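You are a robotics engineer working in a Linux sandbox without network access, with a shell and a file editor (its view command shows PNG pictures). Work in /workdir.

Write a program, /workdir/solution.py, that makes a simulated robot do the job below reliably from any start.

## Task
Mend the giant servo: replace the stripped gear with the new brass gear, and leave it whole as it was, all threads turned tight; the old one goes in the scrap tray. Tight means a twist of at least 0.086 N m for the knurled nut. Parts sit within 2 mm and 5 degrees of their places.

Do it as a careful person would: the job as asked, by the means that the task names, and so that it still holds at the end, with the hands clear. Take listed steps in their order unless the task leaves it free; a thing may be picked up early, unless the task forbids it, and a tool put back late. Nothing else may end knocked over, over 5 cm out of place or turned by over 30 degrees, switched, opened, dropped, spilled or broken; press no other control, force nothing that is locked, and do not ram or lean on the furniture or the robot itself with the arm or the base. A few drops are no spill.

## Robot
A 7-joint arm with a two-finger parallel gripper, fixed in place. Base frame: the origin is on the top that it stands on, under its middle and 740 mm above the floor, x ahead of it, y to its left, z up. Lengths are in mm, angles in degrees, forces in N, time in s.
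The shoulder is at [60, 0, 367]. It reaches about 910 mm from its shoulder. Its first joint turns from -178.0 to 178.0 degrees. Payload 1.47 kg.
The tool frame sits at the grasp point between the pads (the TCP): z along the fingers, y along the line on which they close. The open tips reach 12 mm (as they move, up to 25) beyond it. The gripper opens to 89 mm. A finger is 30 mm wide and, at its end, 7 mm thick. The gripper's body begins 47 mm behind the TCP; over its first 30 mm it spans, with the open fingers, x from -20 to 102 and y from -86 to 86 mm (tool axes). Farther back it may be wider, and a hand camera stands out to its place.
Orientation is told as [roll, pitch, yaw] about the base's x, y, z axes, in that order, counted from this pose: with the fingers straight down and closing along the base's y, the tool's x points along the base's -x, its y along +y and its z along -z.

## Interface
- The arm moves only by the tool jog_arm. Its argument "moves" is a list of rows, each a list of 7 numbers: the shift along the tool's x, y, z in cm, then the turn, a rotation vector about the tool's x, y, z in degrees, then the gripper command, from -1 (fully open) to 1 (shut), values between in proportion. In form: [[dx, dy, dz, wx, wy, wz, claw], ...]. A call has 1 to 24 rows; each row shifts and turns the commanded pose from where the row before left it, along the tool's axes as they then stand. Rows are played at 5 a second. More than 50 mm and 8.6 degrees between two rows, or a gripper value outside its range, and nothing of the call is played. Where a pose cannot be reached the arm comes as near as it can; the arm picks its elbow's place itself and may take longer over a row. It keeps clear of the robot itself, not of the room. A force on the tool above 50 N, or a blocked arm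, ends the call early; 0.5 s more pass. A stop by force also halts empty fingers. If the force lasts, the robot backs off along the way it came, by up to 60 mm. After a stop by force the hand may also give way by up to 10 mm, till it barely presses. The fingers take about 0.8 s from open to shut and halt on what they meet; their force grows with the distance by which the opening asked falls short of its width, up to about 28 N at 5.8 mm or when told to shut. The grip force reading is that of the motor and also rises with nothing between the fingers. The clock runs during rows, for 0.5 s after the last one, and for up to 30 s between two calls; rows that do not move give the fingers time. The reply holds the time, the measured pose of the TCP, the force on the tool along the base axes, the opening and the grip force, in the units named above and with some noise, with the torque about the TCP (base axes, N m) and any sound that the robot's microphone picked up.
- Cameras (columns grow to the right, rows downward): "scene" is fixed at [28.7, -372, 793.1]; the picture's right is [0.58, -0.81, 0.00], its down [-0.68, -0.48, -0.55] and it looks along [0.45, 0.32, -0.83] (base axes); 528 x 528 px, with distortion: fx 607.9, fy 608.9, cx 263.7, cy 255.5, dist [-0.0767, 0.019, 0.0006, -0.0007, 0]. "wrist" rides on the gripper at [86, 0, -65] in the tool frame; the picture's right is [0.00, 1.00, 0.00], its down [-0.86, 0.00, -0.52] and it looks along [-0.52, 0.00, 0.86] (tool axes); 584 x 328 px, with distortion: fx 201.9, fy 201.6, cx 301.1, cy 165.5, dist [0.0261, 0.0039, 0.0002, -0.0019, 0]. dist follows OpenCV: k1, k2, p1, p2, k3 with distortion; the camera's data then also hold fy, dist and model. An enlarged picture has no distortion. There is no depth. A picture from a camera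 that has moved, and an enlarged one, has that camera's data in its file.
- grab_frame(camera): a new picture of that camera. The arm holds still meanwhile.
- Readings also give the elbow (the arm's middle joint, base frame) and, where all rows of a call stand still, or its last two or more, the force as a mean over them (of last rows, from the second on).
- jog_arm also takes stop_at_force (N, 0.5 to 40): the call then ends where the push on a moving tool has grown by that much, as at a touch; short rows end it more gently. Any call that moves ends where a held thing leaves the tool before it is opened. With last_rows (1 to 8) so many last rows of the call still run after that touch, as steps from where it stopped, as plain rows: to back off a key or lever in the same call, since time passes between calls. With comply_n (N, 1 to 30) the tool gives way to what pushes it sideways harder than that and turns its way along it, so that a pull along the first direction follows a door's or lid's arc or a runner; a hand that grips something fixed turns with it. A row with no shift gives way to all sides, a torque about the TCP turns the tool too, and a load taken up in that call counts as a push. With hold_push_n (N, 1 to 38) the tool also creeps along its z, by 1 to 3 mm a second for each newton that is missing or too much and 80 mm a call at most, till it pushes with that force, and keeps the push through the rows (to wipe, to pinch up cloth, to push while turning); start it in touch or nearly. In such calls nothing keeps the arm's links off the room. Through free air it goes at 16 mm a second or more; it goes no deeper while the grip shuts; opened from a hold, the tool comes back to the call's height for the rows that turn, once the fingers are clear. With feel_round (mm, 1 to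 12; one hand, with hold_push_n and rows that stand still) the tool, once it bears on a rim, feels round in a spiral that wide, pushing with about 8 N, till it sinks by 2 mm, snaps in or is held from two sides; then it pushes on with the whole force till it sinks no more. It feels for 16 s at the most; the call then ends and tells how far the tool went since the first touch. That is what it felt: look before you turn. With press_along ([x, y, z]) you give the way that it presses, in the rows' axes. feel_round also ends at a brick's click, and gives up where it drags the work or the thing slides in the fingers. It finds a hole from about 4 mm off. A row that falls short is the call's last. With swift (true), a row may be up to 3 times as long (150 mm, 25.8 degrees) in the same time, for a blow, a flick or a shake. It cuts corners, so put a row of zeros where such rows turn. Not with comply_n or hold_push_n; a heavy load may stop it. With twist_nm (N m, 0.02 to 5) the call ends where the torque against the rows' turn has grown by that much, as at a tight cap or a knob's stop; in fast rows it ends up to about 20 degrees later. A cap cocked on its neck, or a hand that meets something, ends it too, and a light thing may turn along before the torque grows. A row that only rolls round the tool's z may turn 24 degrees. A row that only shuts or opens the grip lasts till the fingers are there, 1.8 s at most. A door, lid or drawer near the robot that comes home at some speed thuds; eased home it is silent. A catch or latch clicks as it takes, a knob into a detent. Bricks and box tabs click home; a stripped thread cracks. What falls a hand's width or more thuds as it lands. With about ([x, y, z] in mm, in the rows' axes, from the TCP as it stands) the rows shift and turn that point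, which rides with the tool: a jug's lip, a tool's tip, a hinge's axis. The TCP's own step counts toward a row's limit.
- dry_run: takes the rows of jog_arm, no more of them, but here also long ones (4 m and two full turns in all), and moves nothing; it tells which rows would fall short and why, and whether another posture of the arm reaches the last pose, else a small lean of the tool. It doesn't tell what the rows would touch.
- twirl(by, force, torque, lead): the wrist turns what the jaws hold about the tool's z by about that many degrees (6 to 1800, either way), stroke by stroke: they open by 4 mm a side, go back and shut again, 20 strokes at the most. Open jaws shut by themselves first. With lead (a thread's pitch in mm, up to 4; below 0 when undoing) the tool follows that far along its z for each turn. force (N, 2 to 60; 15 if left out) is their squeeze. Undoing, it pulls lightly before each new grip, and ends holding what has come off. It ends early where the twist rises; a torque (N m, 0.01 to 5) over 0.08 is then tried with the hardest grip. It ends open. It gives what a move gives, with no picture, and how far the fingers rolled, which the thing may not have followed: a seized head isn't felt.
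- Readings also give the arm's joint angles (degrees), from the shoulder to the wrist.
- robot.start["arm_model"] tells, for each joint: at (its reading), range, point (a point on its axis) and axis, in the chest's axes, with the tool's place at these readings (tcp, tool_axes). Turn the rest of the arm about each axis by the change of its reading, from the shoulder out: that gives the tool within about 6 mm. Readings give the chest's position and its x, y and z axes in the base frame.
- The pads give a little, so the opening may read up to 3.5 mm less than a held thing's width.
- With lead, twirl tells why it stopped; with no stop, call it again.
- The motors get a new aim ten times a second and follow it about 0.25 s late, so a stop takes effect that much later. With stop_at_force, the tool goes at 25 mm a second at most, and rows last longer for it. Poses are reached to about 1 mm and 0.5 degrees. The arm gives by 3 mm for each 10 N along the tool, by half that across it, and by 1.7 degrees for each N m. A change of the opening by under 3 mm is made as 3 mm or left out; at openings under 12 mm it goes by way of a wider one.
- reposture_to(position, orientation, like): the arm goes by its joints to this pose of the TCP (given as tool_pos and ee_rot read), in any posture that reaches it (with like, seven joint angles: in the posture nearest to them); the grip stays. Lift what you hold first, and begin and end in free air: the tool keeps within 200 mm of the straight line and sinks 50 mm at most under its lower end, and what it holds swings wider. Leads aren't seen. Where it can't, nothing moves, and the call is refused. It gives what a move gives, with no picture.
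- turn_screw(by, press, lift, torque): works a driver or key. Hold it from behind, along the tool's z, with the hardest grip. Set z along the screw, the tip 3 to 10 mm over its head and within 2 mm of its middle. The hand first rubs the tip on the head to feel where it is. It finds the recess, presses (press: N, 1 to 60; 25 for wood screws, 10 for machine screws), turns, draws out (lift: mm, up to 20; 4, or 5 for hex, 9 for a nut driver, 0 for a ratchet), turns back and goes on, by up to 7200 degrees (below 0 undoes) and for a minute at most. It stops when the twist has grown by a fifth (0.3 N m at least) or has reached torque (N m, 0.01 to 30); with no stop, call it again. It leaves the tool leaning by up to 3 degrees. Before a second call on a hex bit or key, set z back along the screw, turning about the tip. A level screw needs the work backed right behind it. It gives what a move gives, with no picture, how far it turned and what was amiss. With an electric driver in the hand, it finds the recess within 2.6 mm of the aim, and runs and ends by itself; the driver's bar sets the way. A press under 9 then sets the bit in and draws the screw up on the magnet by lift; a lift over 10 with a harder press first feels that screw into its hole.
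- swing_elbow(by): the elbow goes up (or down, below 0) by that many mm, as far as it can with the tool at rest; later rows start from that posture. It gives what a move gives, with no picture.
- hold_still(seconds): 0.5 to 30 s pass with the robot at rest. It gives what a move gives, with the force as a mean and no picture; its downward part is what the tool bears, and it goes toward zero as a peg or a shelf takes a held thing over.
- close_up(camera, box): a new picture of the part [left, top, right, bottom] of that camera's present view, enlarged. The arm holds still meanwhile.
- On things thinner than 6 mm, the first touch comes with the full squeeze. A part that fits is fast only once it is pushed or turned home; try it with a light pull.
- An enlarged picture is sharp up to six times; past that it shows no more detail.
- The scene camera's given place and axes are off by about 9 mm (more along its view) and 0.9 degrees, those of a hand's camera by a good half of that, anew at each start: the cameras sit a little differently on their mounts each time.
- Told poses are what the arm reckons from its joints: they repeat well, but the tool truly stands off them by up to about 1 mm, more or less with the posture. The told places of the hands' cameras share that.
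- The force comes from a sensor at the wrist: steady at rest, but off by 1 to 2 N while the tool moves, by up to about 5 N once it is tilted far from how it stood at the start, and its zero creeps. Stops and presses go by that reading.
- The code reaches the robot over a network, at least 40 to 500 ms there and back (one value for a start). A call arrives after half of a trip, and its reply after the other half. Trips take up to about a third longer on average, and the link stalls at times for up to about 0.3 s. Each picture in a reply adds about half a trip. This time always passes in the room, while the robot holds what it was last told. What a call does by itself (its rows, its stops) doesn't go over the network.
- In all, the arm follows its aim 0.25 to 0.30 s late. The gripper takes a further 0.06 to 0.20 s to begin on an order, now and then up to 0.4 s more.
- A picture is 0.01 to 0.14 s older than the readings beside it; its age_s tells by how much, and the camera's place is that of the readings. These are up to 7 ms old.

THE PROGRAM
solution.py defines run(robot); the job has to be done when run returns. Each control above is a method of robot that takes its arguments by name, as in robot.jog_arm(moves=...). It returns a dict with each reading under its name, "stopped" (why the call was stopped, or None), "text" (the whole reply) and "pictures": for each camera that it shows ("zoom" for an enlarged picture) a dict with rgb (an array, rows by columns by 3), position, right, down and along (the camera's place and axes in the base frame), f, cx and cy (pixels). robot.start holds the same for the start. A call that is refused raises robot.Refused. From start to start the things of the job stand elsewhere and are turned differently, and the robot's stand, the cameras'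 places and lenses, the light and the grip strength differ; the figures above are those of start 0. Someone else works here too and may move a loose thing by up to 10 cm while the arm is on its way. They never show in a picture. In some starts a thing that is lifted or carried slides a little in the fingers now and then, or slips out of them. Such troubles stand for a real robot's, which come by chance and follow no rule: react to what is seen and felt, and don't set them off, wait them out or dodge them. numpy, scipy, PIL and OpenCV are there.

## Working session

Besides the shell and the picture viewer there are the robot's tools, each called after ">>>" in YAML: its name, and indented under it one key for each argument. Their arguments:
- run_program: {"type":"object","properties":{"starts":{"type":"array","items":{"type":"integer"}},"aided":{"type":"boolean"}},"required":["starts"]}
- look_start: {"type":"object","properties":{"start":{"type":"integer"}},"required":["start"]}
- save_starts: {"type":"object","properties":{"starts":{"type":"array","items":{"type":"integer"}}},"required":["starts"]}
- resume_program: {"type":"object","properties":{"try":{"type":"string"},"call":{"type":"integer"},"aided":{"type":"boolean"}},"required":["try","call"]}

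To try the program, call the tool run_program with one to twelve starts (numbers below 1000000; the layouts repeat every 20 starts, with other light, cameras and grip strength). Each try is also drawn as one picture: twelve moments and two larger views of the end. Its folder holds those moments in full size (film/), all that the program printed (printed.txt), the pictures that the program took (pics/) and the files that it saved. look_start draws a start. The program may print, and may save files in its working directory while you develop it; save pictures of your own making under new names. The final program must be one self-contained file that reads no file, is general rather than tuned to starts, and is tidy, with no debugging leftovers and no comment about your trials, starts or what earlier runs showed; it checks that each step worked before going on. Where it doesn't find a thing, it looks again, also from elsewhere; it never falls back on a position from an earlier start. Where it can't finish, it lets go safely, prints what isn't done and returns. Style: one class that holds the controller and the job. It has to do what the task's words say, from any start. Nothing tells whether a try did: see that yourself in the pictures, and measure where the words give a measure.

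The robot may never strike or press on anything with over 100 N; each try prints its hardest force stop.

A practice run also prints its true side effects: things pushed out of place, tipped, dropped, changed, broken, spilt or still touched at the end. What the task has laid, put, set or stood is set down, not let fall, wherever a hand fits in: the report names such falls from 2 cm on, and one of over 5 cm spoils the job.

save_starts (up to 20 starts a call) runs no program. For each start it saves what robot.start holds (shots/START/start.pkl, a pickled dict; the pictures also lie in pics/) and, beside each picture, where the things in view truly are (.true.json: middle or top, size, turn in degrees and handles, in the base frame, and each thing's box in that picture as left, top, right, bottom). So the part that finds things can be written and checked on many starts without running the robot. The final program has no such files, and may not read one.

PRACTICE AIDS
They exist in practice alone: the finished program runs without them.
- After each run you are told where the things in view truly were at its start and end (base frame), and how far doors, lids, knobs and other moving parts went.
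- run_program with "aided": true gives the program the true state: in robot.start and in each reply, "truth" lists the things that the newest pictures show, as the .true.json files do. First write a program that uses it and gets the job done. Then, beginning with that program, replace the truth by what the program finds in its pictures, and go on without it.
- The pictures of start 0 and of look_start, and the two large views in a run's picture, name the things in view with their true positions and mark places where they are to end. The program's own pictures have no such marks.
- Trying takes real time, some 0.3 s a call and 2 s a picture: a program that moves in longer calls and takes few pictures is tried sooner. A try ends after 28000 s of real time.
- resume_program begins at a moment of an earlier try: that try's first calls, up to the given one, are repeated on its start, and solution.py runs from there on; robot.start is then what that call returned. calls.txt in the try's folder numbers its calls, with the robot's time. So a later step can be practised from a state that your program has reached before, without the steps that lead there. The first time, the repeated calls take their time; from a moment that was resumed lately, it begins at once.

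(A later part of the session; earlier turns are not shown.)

View /workdir/my/a.png

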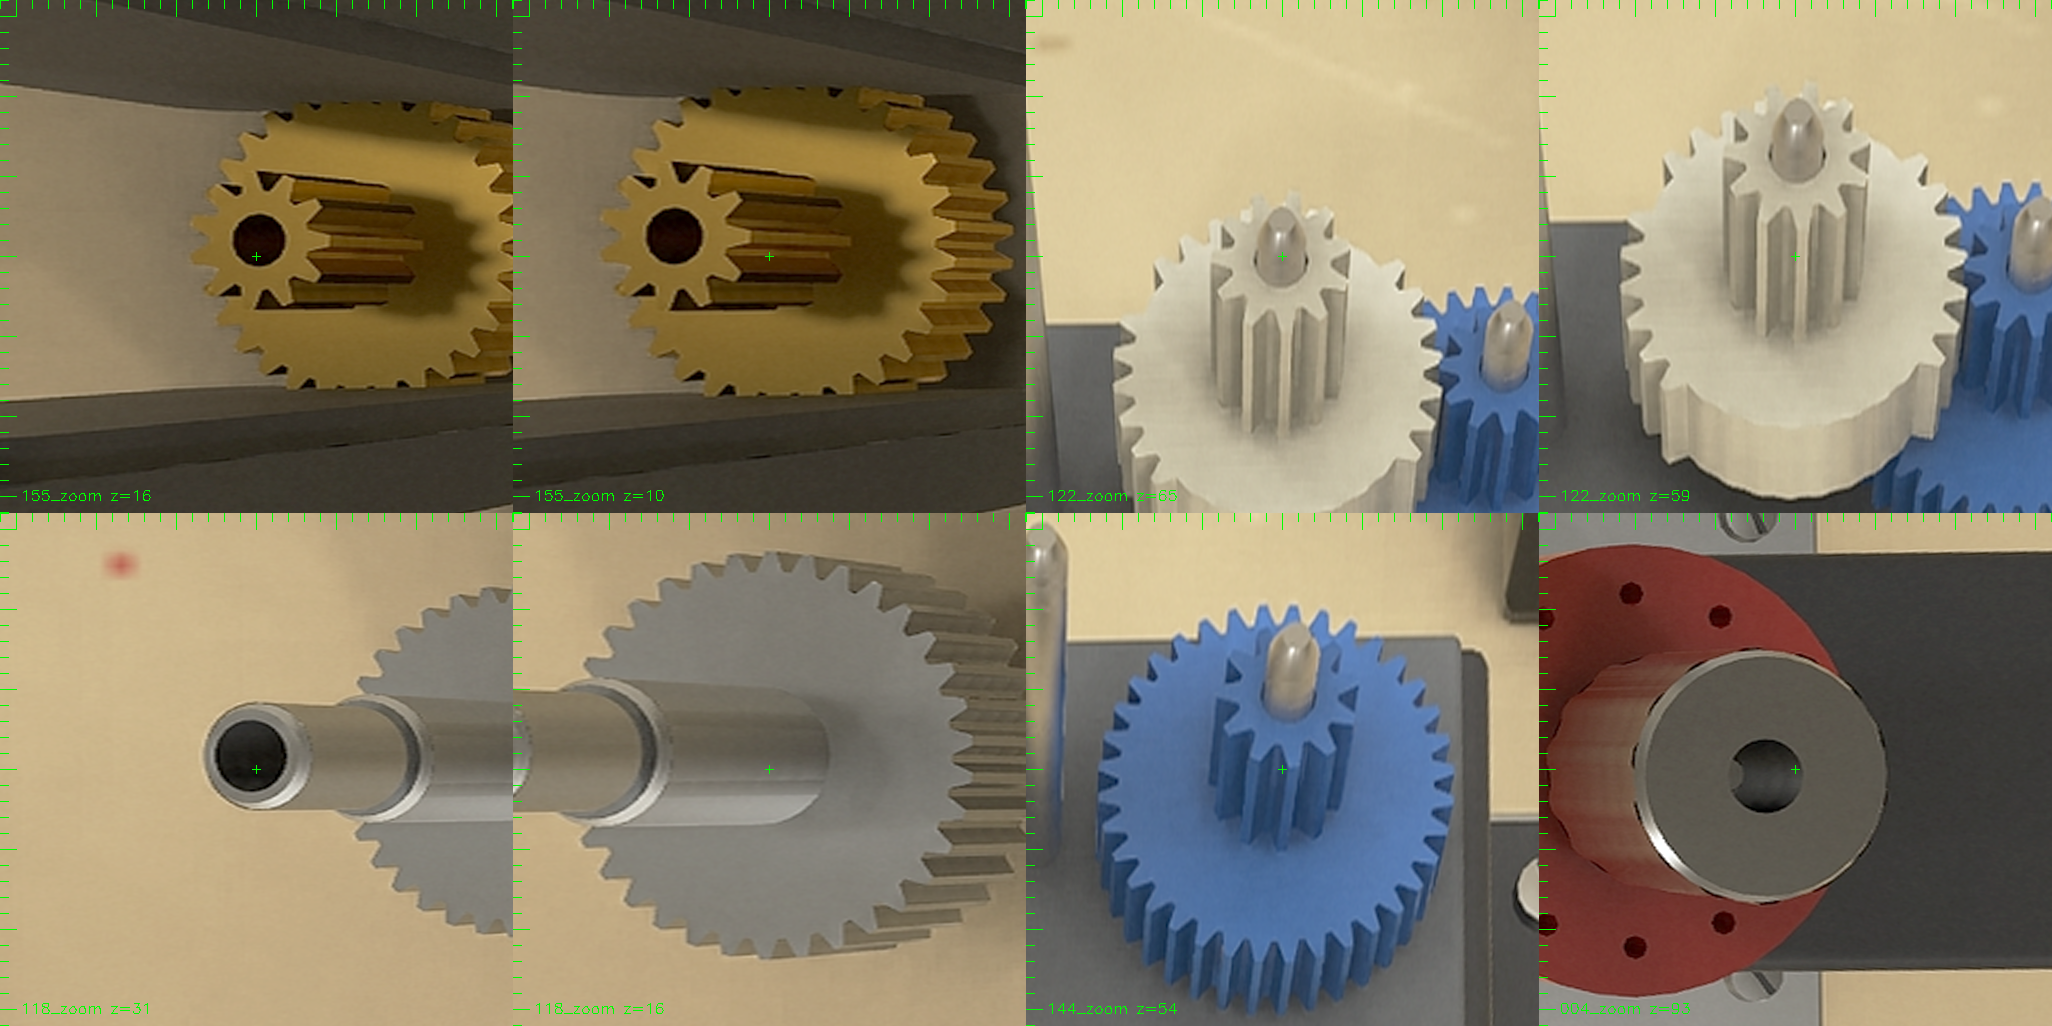

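```bash
cd /workdir; ls -la; cat lib0.py; nproc; free -g
```

```text
total 88
drwxr-xr-x  7 agent agent 4096 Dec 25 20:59 .
drwxr-xr-x 22 root  root  4096 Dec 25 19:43 ..
-rw-r--r--  1 agent agent 1215 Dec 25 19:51 e1.py
-rw-r--r--  1 agent agent  519 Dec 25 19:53 e2.py
-rw-r--r--  1 agent agent  939 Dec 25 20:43 e3.py
-rw-r--r--  1 agent agent 1017 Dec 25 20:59 g1.py
-rw-r--r--  1 agent agent   44 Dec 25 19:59 last.sh
-rw-r--r--  1 agent agent 5541 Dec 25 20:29 lib0.py
-rw-r--r--  1 agent agent  758 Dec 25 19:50 mont.py
drwxr-xr-x  2 agent agent 4096 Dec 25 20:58 my
drwxr-xr-x  2 agent agent 4096 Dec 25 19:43 pics
drwxr-xr-x 17 agent agent 4096 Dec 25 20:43 runs
drwxr-xr-x 42 agent agent 4096 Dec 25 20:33 shots
-rw-r--r--  1 agent agent  587 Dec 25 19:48 show.py
-rw-r--r--  1 agent agent 6480 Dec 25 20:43 solution.py
drwxr-xr-x  3 agent agent 4096 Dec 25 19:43 start0
-rw-r--r--  1 agent agent  300 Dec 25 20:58 tools.py
-rw-r--r--  1 agent agent  150 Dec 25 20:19 v.sh
-rw-r--r--  1 agent agent 2711 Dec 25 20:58 v0.py
import numpy as np, cv2, json, time
from scipy.spatial.transform import Rotation as Rot
R0=np.diag([-1.,1.,-1.])
def rot_of(rpy): return Rot.from_euler('xyz',rpy,degrees=True).as_matrix()@R0
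def down(yaw): return rot_of([0,0,yaw])
def project(p,P):
    P=np.atleast_2d(np.asarray(P,float))-p['position']
    x=P@p['right'];y=P@p['down'];z=P@p['along']
    x=x/z;y=y/z
    if 'dist' in p:
        k1,k2,p1,p2,k3=p['dist'];r=x*x+y*y;g=1+k1*r+k2*r*r+k3*r**3
        x,y=x*g+2*p1*x*y+p2*(r+2*x*x),y*g+p1*(r+2*y*y)+2*p2*x*y
    return np.stack([p['f']*x+p['cx'],p.get('fy',p['f'])*y+p['cy']],1)
def log(*a):
    with open('log.txt','a') as f: print(*a,file=f)
class X:
    def __init__(s,robot):
        s.r=robot; s.last=robot.start; s.claw=-1; s.truth={}
        s.note(robot.start)
        if 'wrist' not in robot.start.get('pictures',{}) or 'tool_pos' not in robot.start: s.note(robot.grab_frame(camera='wrist')); s.claw=s.gap(s.last['finger_gap']) if s.last['finger_force']<3 else 1
        s.cp=s.p.copy(); s.cR=s.R.copy()
        s.w=None
    def note(s,r):
        if 'tool_pos' in r:
            s.p=np.array(r['tool_pos'],float); s.R=rot_of(r['ee_rot']); s.last=r
        for t in r.get('truth') or []:
            if 'centre' in t: s.truth[t['name']]=t
        if 'wrist' in r.get('pictures',{}):
            w=r['pictures']['wrist']; s.wl=dict(w); s.wp=s.p.copy(); s.wR=s.R.copy()
        return r
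    def say(s,tag,r=None):
        r=r or s.last
        ex={k:v for k,v in r.items() if k not in ('text','time','tool_pos','ee_rot','wrist_force','wrist_torque','finger_gap','finger_force','joint angles','elbow','chest position','chest axes','truth','pictures','mean force','stopped') and not k.startswith(('joints allow','stopped in'))}
        log(tag,r['time'],r['tool_pos'],r['ee_rot'],'F',r.get('mean force',r['wrist_force']),'Tz',r['wrist_torque'][2],'gap',r['finger_gap'],r['finger_force'],ex or '',(r['stopped'] or '')[:70]); return
        log(tag,'|',' '.join(l for l in r['text'].split('\n') if not l.startswith(('chest','elbow','joint'))).replace('wrist_','').replace('finger_','').replace('; the commanded pose now lies on the row\'s line, as far along as the tool got','').replace('the force on the tool changed by as much as was asked','force'),'| STOP' if r['stopped'] else '')
    def gap(s,mm): return float(np.clip(1-2*mm/89.,-1,1))
    def rows(s,p,R,step=40,turn=8,claw=None,n=None,frm=None):
        p0,Ra=frm or (s.cp,s.cR)
        if claw is not None: s.claw=claw
        rv=Rot.from_matrix(Ra.T@R).as_rotvec(degrees=True)
        n=n or int(max(1,np.ceil(np.linalg.norm(p-p0)/step),np.ceil(np.linalg.norm(rv)/turn)))
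        out=[];Rk=Ra
        for i in range(n):
            out.append([*(Rk.T@(p-p0)/n/10),*(rv/n),s.claw])
            Rk=Rk@Rot.from_rotvec(rv/n,degrees=True).as_matrix()
        return [[float(v) for v in r] for r in out]
    def go(s,p,R=None,step=40,turn=8,claw=None,tail=0,**kw):
        p=np.array(p,float); R=s.cR if R is None else R
        rows=s.rows(p,R,step,turn,claw)+[[0,0,0,0,0,0,s.claw]]*tail
        while rows:
            r=s.note(s.r.jog_arm(moves=rows[:24],**kw)); rows=rows[24:]
            if r['stopped']:
                s.cp=s.p.copy(); s.cR=s.R.copy(); return r
        s.cp=p;s.cR=R
        return r
    def grip(s,claw,n=1):
        s.claw=claw
        return s.note(s.r.jog_arm(moves=[[0,0,0,0,0,0,claw]]*n))
    def sync(s): s.cp=s.p.copy(); s.cR=s.R.copy()
    def cam(s):
        w=s.wl
        D=s.R@s.wR.T; c=dict(w)
        c['position']=s.p+D@(w['position']-s.wp)
        for k in ('right','down','along'): c[k]=D@w[k]
        return c
    def zoom(s,P,half=30,cam='wrist'):
        c=s.cam() if cam=='wrist' else s.r.start['pictures']['scene']
        u,v=project(c,P)[0]
        d=(np.array(P)-c['position'])@c['along']; h=half*c['f']/d
        H,W=c['rgb'].shape[:2]; w=h*W/H
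        u=np.clip(u,w,W-w); v=np.clip(v,h,H-h)
        r=s.note(s.r.close_up(camera=cam,box=[float(u-w),float(v-h),float(u+w),float(v+h)]))
        return r['pictures']['zoom']
    def t(s,*names):
        for k,t in s.truth.items():
            if any(n in k for n in names) or not names: log('   T',k,t['centre'],t['size'],t['yaw'],t['tilt'],t['foot_top_z'])
    def yaw(s): return np.degrees(np.arctan2(-s.cR[1,0],-s.cR[0,0]))
    def to(s,p,yaw=None,claw=None,step=40):
        p=np.array(p,float); y0=s.yaw(); d=0
        if yaw is not None:
            j7=s.last['joint angles'][6]+np.degrees(np.arctan2(p[1],p[0])-np.arctan2(s.p[1],s.p[0]))
            d=(yaw-y0+180)%360-180
            if abs(j7-d)>168: d-=360*np.sign(d)
        k=int(abs(d)//150)+1; p0=s.cp.copy()
        for i in range(1,k+1): r=s.go(p0+(p-p0)*i/k,down(y0+d*i/k),claw=claw,step=step)
        return r
    def fine(s,p,tol=0.25,n=5):
        p=np.array(p,float)
        for i in range(n):
            e=p-s.p
            if np.linalg.norm(e)<tol: break
            s.go(s.cp+e,tail=1)
        log('fine',i,(p-s.p).round(2),'cmd off',(s.cp-p).round(2)); s.cp=p
    def mv(s,p,yaw=None,claw=None,step=40,**kw):
        s.sync()
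        if yaw is not None or not kw: 
            if np.linalg.norm(np.array(p)-s.p)>25 or yaw is not None: s.to(p,s.yaw() if yaw is None else yaw,claw=claw,step=step); s.sync()
            return s.go(p,down(s.yaw() if yaw is None else yaw),step=min(step,5),claw=claw,tail=1)
        return s.go(p,step=step,claw=claw,**kw)
    def push(s,f=5,n=8,**k):
        r=s.note(s.r.jog_arm(moves=[[0,0,0,0,0,0,s.claw]]*n,hold_push_n=f,**k)); s.say('push'); s.sync(); return r
2
               total        used        free      shared  buff/cache   available
Mem:               3           0           3           0           0           3
Swap:              0           0           0
```

```bash
cd /workdir; cat tools.py v0.py; cat v.sh last.sh mont.py; ls runs; ls shots | head -50; ls shots/0 shots/0/pics
```

```text
import json,cv2,numpy as np,glob
def load(f):
    f=f[:-4] if f.endswith('.png') else f
    p=json.load(open(f+'.json'))
    for k in ('position','right','down','along','dist'):
        if k in p: p[k]=np.array(p[k],float)
    p['rgb']=cv2.imread(f+'.png')[:,:,::-1].copy(); p['file']=f
    return p
import numpy as np,cv2
from scipy.spatial.transform import Rotation as Rot
from scipy.optimize import least_squares
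from tools import *
def mk(p,fix=np.zeros(6)):
    A=np.stack([p['right'],p['down'],p['along']],1); u,_,vt=np.linalg.svd(A); A=u@vt
    return dict(rgb=p['rgb'],pos=p['position']+A@fix[:3],axes=A@Rot.from_rotvec(fix[3:],degrees=True).as_matrix(),f=np.array([p['f'],p.get('fy',p['f'])]),c=np.array([p['cx'],p['cy']]),dist=p.get('dist'))
def proj(v,P):
    q=(np.asarray(P,float)-v['pos'])@v['axes']; x=q[...,0]/q[...,2];y=q[...,1]/q[...,2]
    return np.stack([x,y],-1)*v['f']+v['c']
def onplane(v,uv,z):
    n=(np.asarray(uv,float)-v['c'])/v['f']; d=np.concatenate([n,np.ones(n.shape[:-1]+(1,))],-1)@v['axes'].T
    return v['pos']+d*((z-v['pos'][2])/d[...,2])[...,None]
def rect(v,c,half,res,z):
    a=np.arange(-half,half+1e-6,res); X,Y=np.meshgrid(c[0]+a,c[1]-a)
    uv=proj(v,np.stack([X,Y,np.full_like(X,z)],-1)).astype(np.float32)
    return cv2.remap(v['rgb'],uv[...,0],uv[...,1],cv2.INTER_CUBIC)
def holes(rgb):
    im=cv2.GaussianBlur(rgb.astype(np.float32),(0,0),0.8); R,G,B=im.transpose(2,0,1)
    red=((R>1.5*G+8)&(R>1.3*B+8)).astype(np.uint8)
    k=cv2.getStructuringElement(cv2.MORPH_ELLIPSE,(25,25))
    bg=cv2.morphologyEx(R,cv2.MORPH_CLOSE,k); dark=1-R/np.maximum(bg,1)
    n,lab,st,cen=cv2.connectedComponentsWithStats((dark>0.3).astype(np.uint8)); out=[]
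    for i in range(1,n):
        if not 6<st[i,4]<400: continue
        m=(lab==i).astype(np.uint8); ring=cv2.dilate(m,np.ones((7,7)))-cv2.dilate(m,np.ones((3,3)))
        if red[ring>0].mean()>0.9 and st[i,4]>0.6*st[i,2]*st[i,3]: out.append(cen[i])
    return np.array(out)
if __name__=='__main__':
    fs=[f'runs/004_start12/pics/{k:03d}_zoom' for k in (2,4,8,10,11)]+[f'runs/007_start12/pics/{k:03d}_zoom' for k in (29,38,41,46,57,67,71,72)]
    ps=[load(f) for f in fs]; obs=[]
    for p in ps:
        v=mk(p); uv=holes(p['rgb']); P=onplane(v,uv,82)[:,:2]
        r=least_squares(lambda q:np.linalg.norm(P-q[:2],axis=1)-q[2],[464,-202,12.5],loss='soft_l1',f_scale=.2)
        ok=abs(r.fun)<.6; ang=np.degrees(np.arctan2(*(P-r.x[:2]).T[::-1]))
        print(p['file'][-12:],len(uv),ok.sum(),r.x.round(2)); obs.append((p,uv[ok],np.round(ang[ok]/30)*30))
    def res(q):
        o=[]
        for p,uv,a in obs:
            a=np.radians(a+q[8]); P=np.stack([q[6]+q[9]*np.cos(a),q[7]+q[9]*np.sin(a),82+0*a],1)
            o.append((onplane(mk(p,q[:6]),uv,82)-P)[:,:2])
        return o
    r=least_squares(lambda q:np.concatenate(res(q)).ravel(),[0]*6+[464,-202,0,12.5],loss='soft_l1',f_scale=.15)
    print(r.x.round(3))
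    for o in res(r.x): print(o.mean(0).round(2),o.std(0).round(3))
    np.save('my/fix12.npy',r.x)
d=$(bash last.sh); echo $d; cat $(find $d -name log.txt) | cut -c1-${2:-420}; python3 mont.py my/a.png 3 0 $(ls $d/pics/*zoom.png | tail -n ${1:-12})
d=$(ls -d runs/* | sort | tail -1); echo $d
import cv2,numpy as np,sys
def mont(files,out,cols=3,w=None):
    ims=[cv2.imread(f) if isinstance(f,str) else f for f in files]
    if w: ims=[cv2.resize(i,(w,int(i.shape[0]*w/i.shape[1])),interpolation=cv2.INTER_AREA if w<i.shape[1] else cv2.INTER_CUBIC) for i in ims]
    H=max(i.shape[0] for i in ims);W=max(i.shape[1] for i in ims)
    o=np.zeros((H*((len(ims)+cols-1)//cols),W*cols,3),np.uint8)
    for k,i in enumerate(ims):
        i=i.copy()
        if isinstance(files[k],str): cv2.putText(i,files[k].split('/')[-1][:-4],(3,14),0,0.45,(255,0,255),1)
        o[k//cols*H:k//cols*H+i.shape[0],k%cols*W:k%cols*W+i.shape[1]]=i
    cv2.imwrite(out,o)
if __name__=='__main__':
    mont(sys.argv[4:],sys.argv[1],int(sys.argv[2]),int(sys.argv[3]) or None)
002_start12
003_start12
004_start12
005_start12
006_start12
007_start12
008_start12
009_start12
010_start12
011_start12
012_start12
013_start12
015_start12
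016_start12
017_start12
0
1
10
11
12
13
14
15
16
17
18
19
2
20
21
22
23
24
25
26
27
28
29
3
30
31
32
33
34
35
36
37
38
39
4
5
6
7
8
9
shots/0:
pics
start.pkl

shots/0/pics:
000_scene.json
000_scene.png
000_scene.true.json
000_wrist.json
000_wrist.png
000_wrist.true.json
```

```bash
cd /workdir; python3 mont.py my/a.png 5 380 $(for i in $(seq 0 19); do echo shots/$i/pics/000_scene.png; done); python3 mont.py my/b.png 4 480 $(for i in $(seq 0 19); do echo shots/$i/pics/000_wrist.png; done); cat shots/0/pics/000_scene.true.json | head -c 3000; python3 -c "import cv2,scipy,numpy;print(cv2.__version__,scipy.__version__,numpy.__version__)"
```

```text
{"time_s": 0.0, "things": [{"name": "brass gear", "centre": [246.0, -122.0, 16.0], "size": [21.0, 20.0, 16.0], "yaw": 138.0, "tilt": 0, "foot_top_z": [8.0, 24.0], "box": [196, 361, 213, 378]}, {"name": "round servo horn", "centre": [414.0, -52.0, 78.0], "size": [32.0, 32.0, 8.0], "yaw": 0.0, "tilt": 0, "foot_top_z": [74.0, 82.0], "box": [225, 227, 247, 248]}, {"name": "gear cover", "centre": [430.0, -52.0, 60.0], "size": [64.0, 33.0, 27.0], "yaw": 0.0, "tilt": 0, "foot_top_z": [46.0, 73.0], "box": [222, 214, 265, 262]}, {"name": "knurled nut", "centre": [414.0, -52.0, 87.0], "size": [16.0, 16.0, 11.0], "yaw": 0.0, "tilt": 0, "foot_top_z": [82.0, 93.0], "box": [230, 227, 242, 240]}, {"name": "scrap tray", "top": [325.0, 40.0, 4.0], "size": [104.0, 79.0], "yaw": 178.0}, {"name": "pin board", "centre": [241.0, -141.0, 9.0], "size": [170.0, 50.0, 17.0], "yaw": -29.0, "tilt": 0, "foot_top_z": [0.0, 17.0], "box": [149, 343, 277, 425]}, {"name": "scrap tray", "centre": [325.0, 40.0, 13.0], "size": [110.0, 85.0, 25.0], "yaw": 178.0, "tilt": 0, "foot_top_z": [0.0, 25.0], "box": [110, 232, 197, 313]}]}4.12.0 1.16.1 2.3.5
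```

View /workdir/my/a.png

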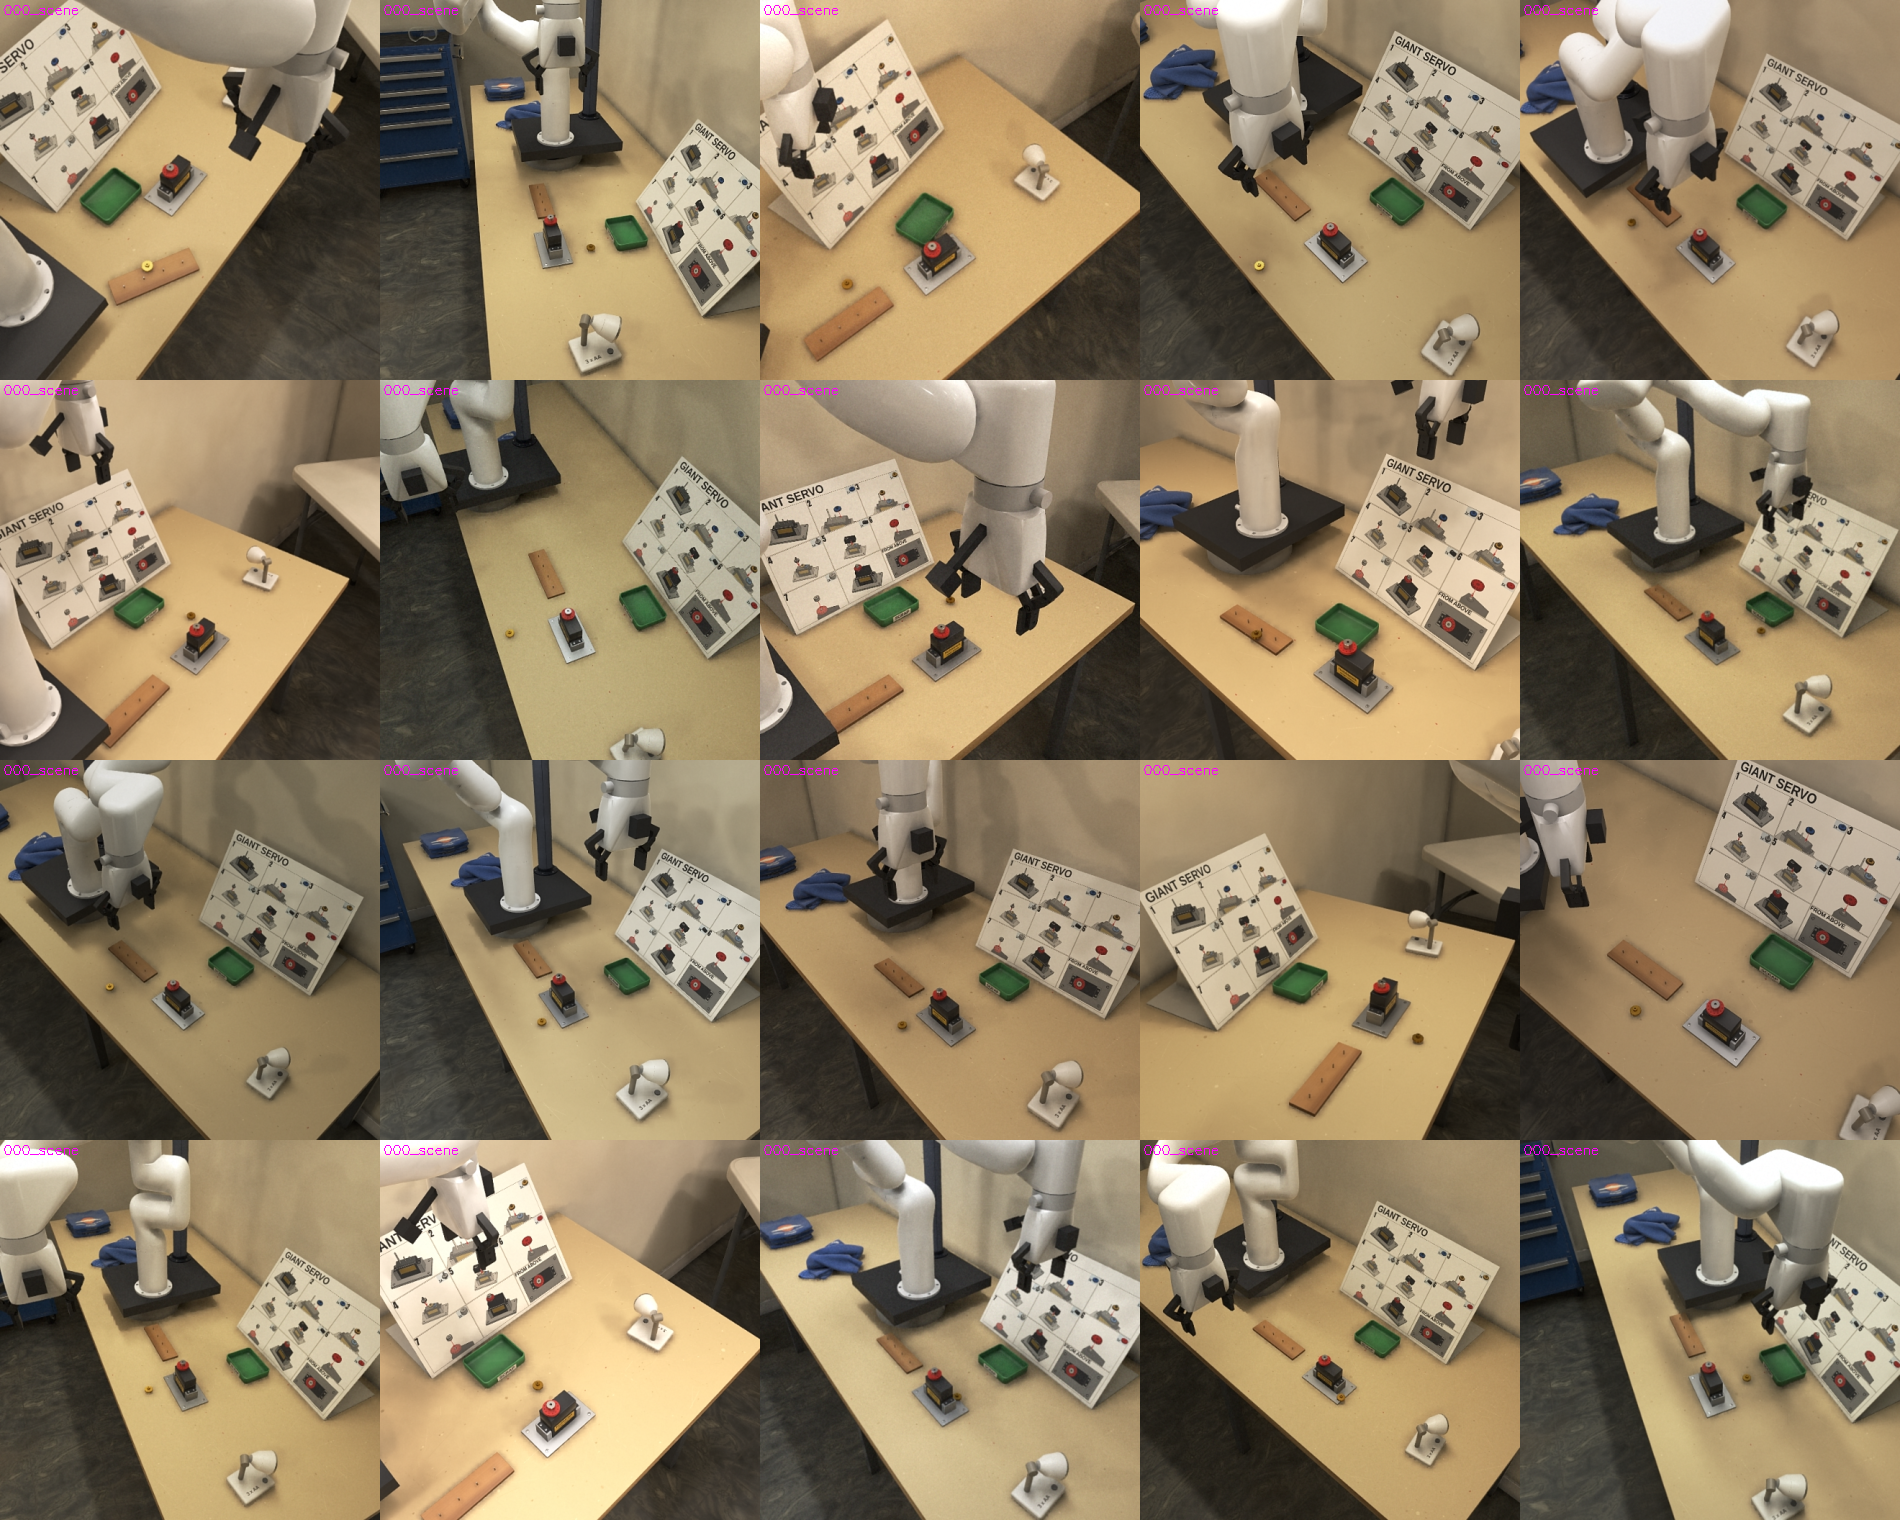

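View /workdir/my/b.png

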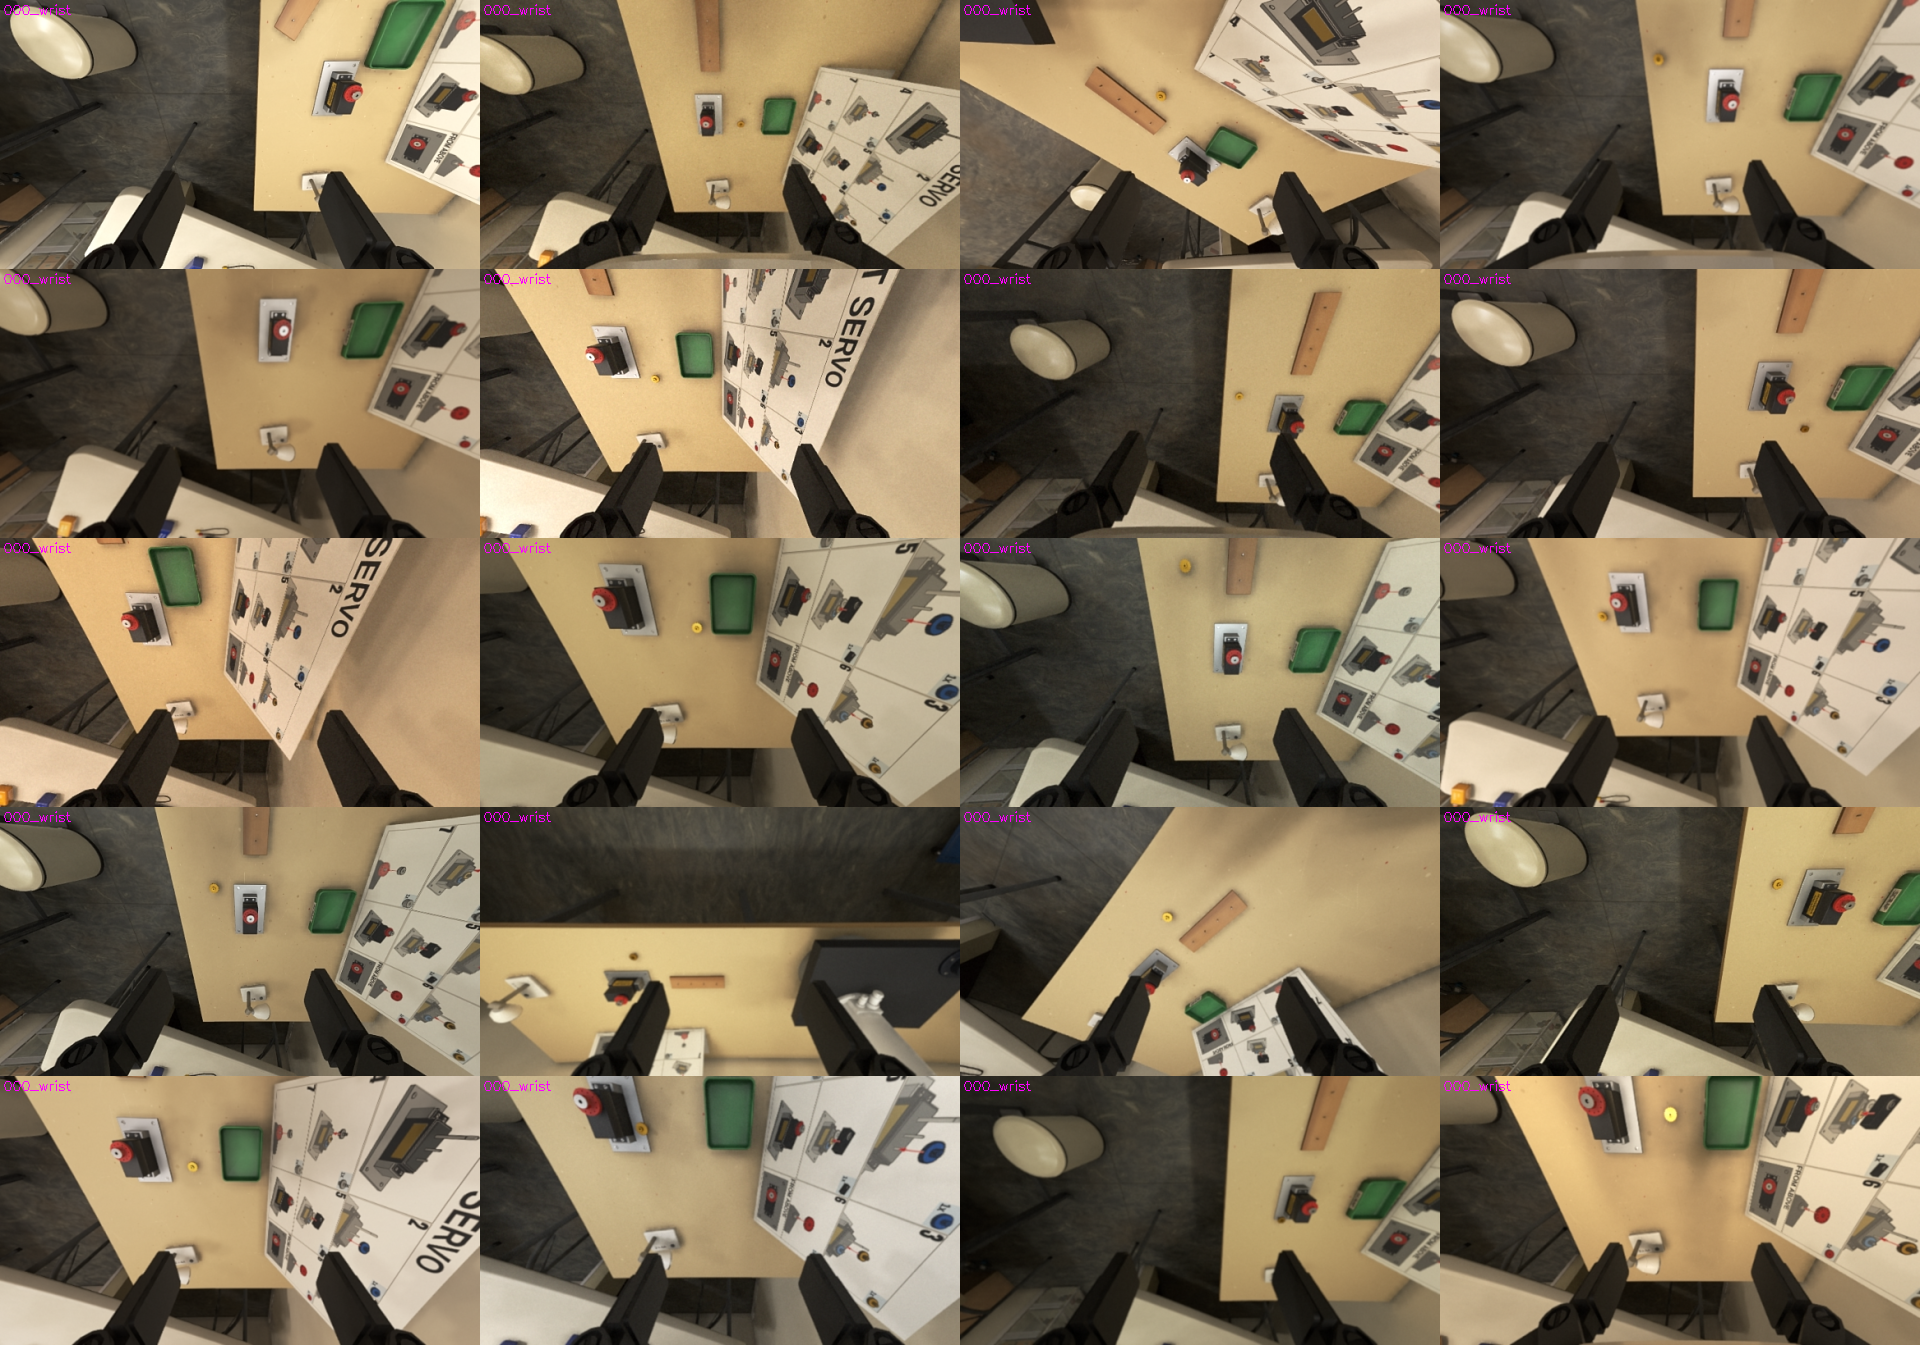

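```bash
cd /workdir; python3 mont.py my/a.png 3 0 runs/004_start12/pics/002_zoom.png runs/004_start12/pics/015_zoom.png runs/007_start12/pics/035_zoom.png runs/007_start12/pics/029_zoom.png runs/008_start12/pics/{054,061,065,070,071,074,089,091,093}_zoom.png runs/009_start12/pics/{105,111}_zoom.png; python3 mont.py my/b.png 3 0 runs/009_start12/pics/{118,122,130,136,142,144,155,164}_zoom.png $(ls runs/013_start12/pics/*zoom.png | tail -7); ls runs/013_start12 runs/013_start12/pics
```

```text
runs/013_start12:
calls.txt
film
film.png
log.txt
pics
printed.txt
solution.py

runs/013_start12/pics:
167_zoom.json
167_zoom.png
168_wrist.json
168_wrist.png
175_zoom.json
175_zoom.png
188_zoom.json
188_zoom.png
203_zoom.json
203_zoom.png
219_zoom.json
219_zoom.png
234_zoom.json
234_zoom.png
```

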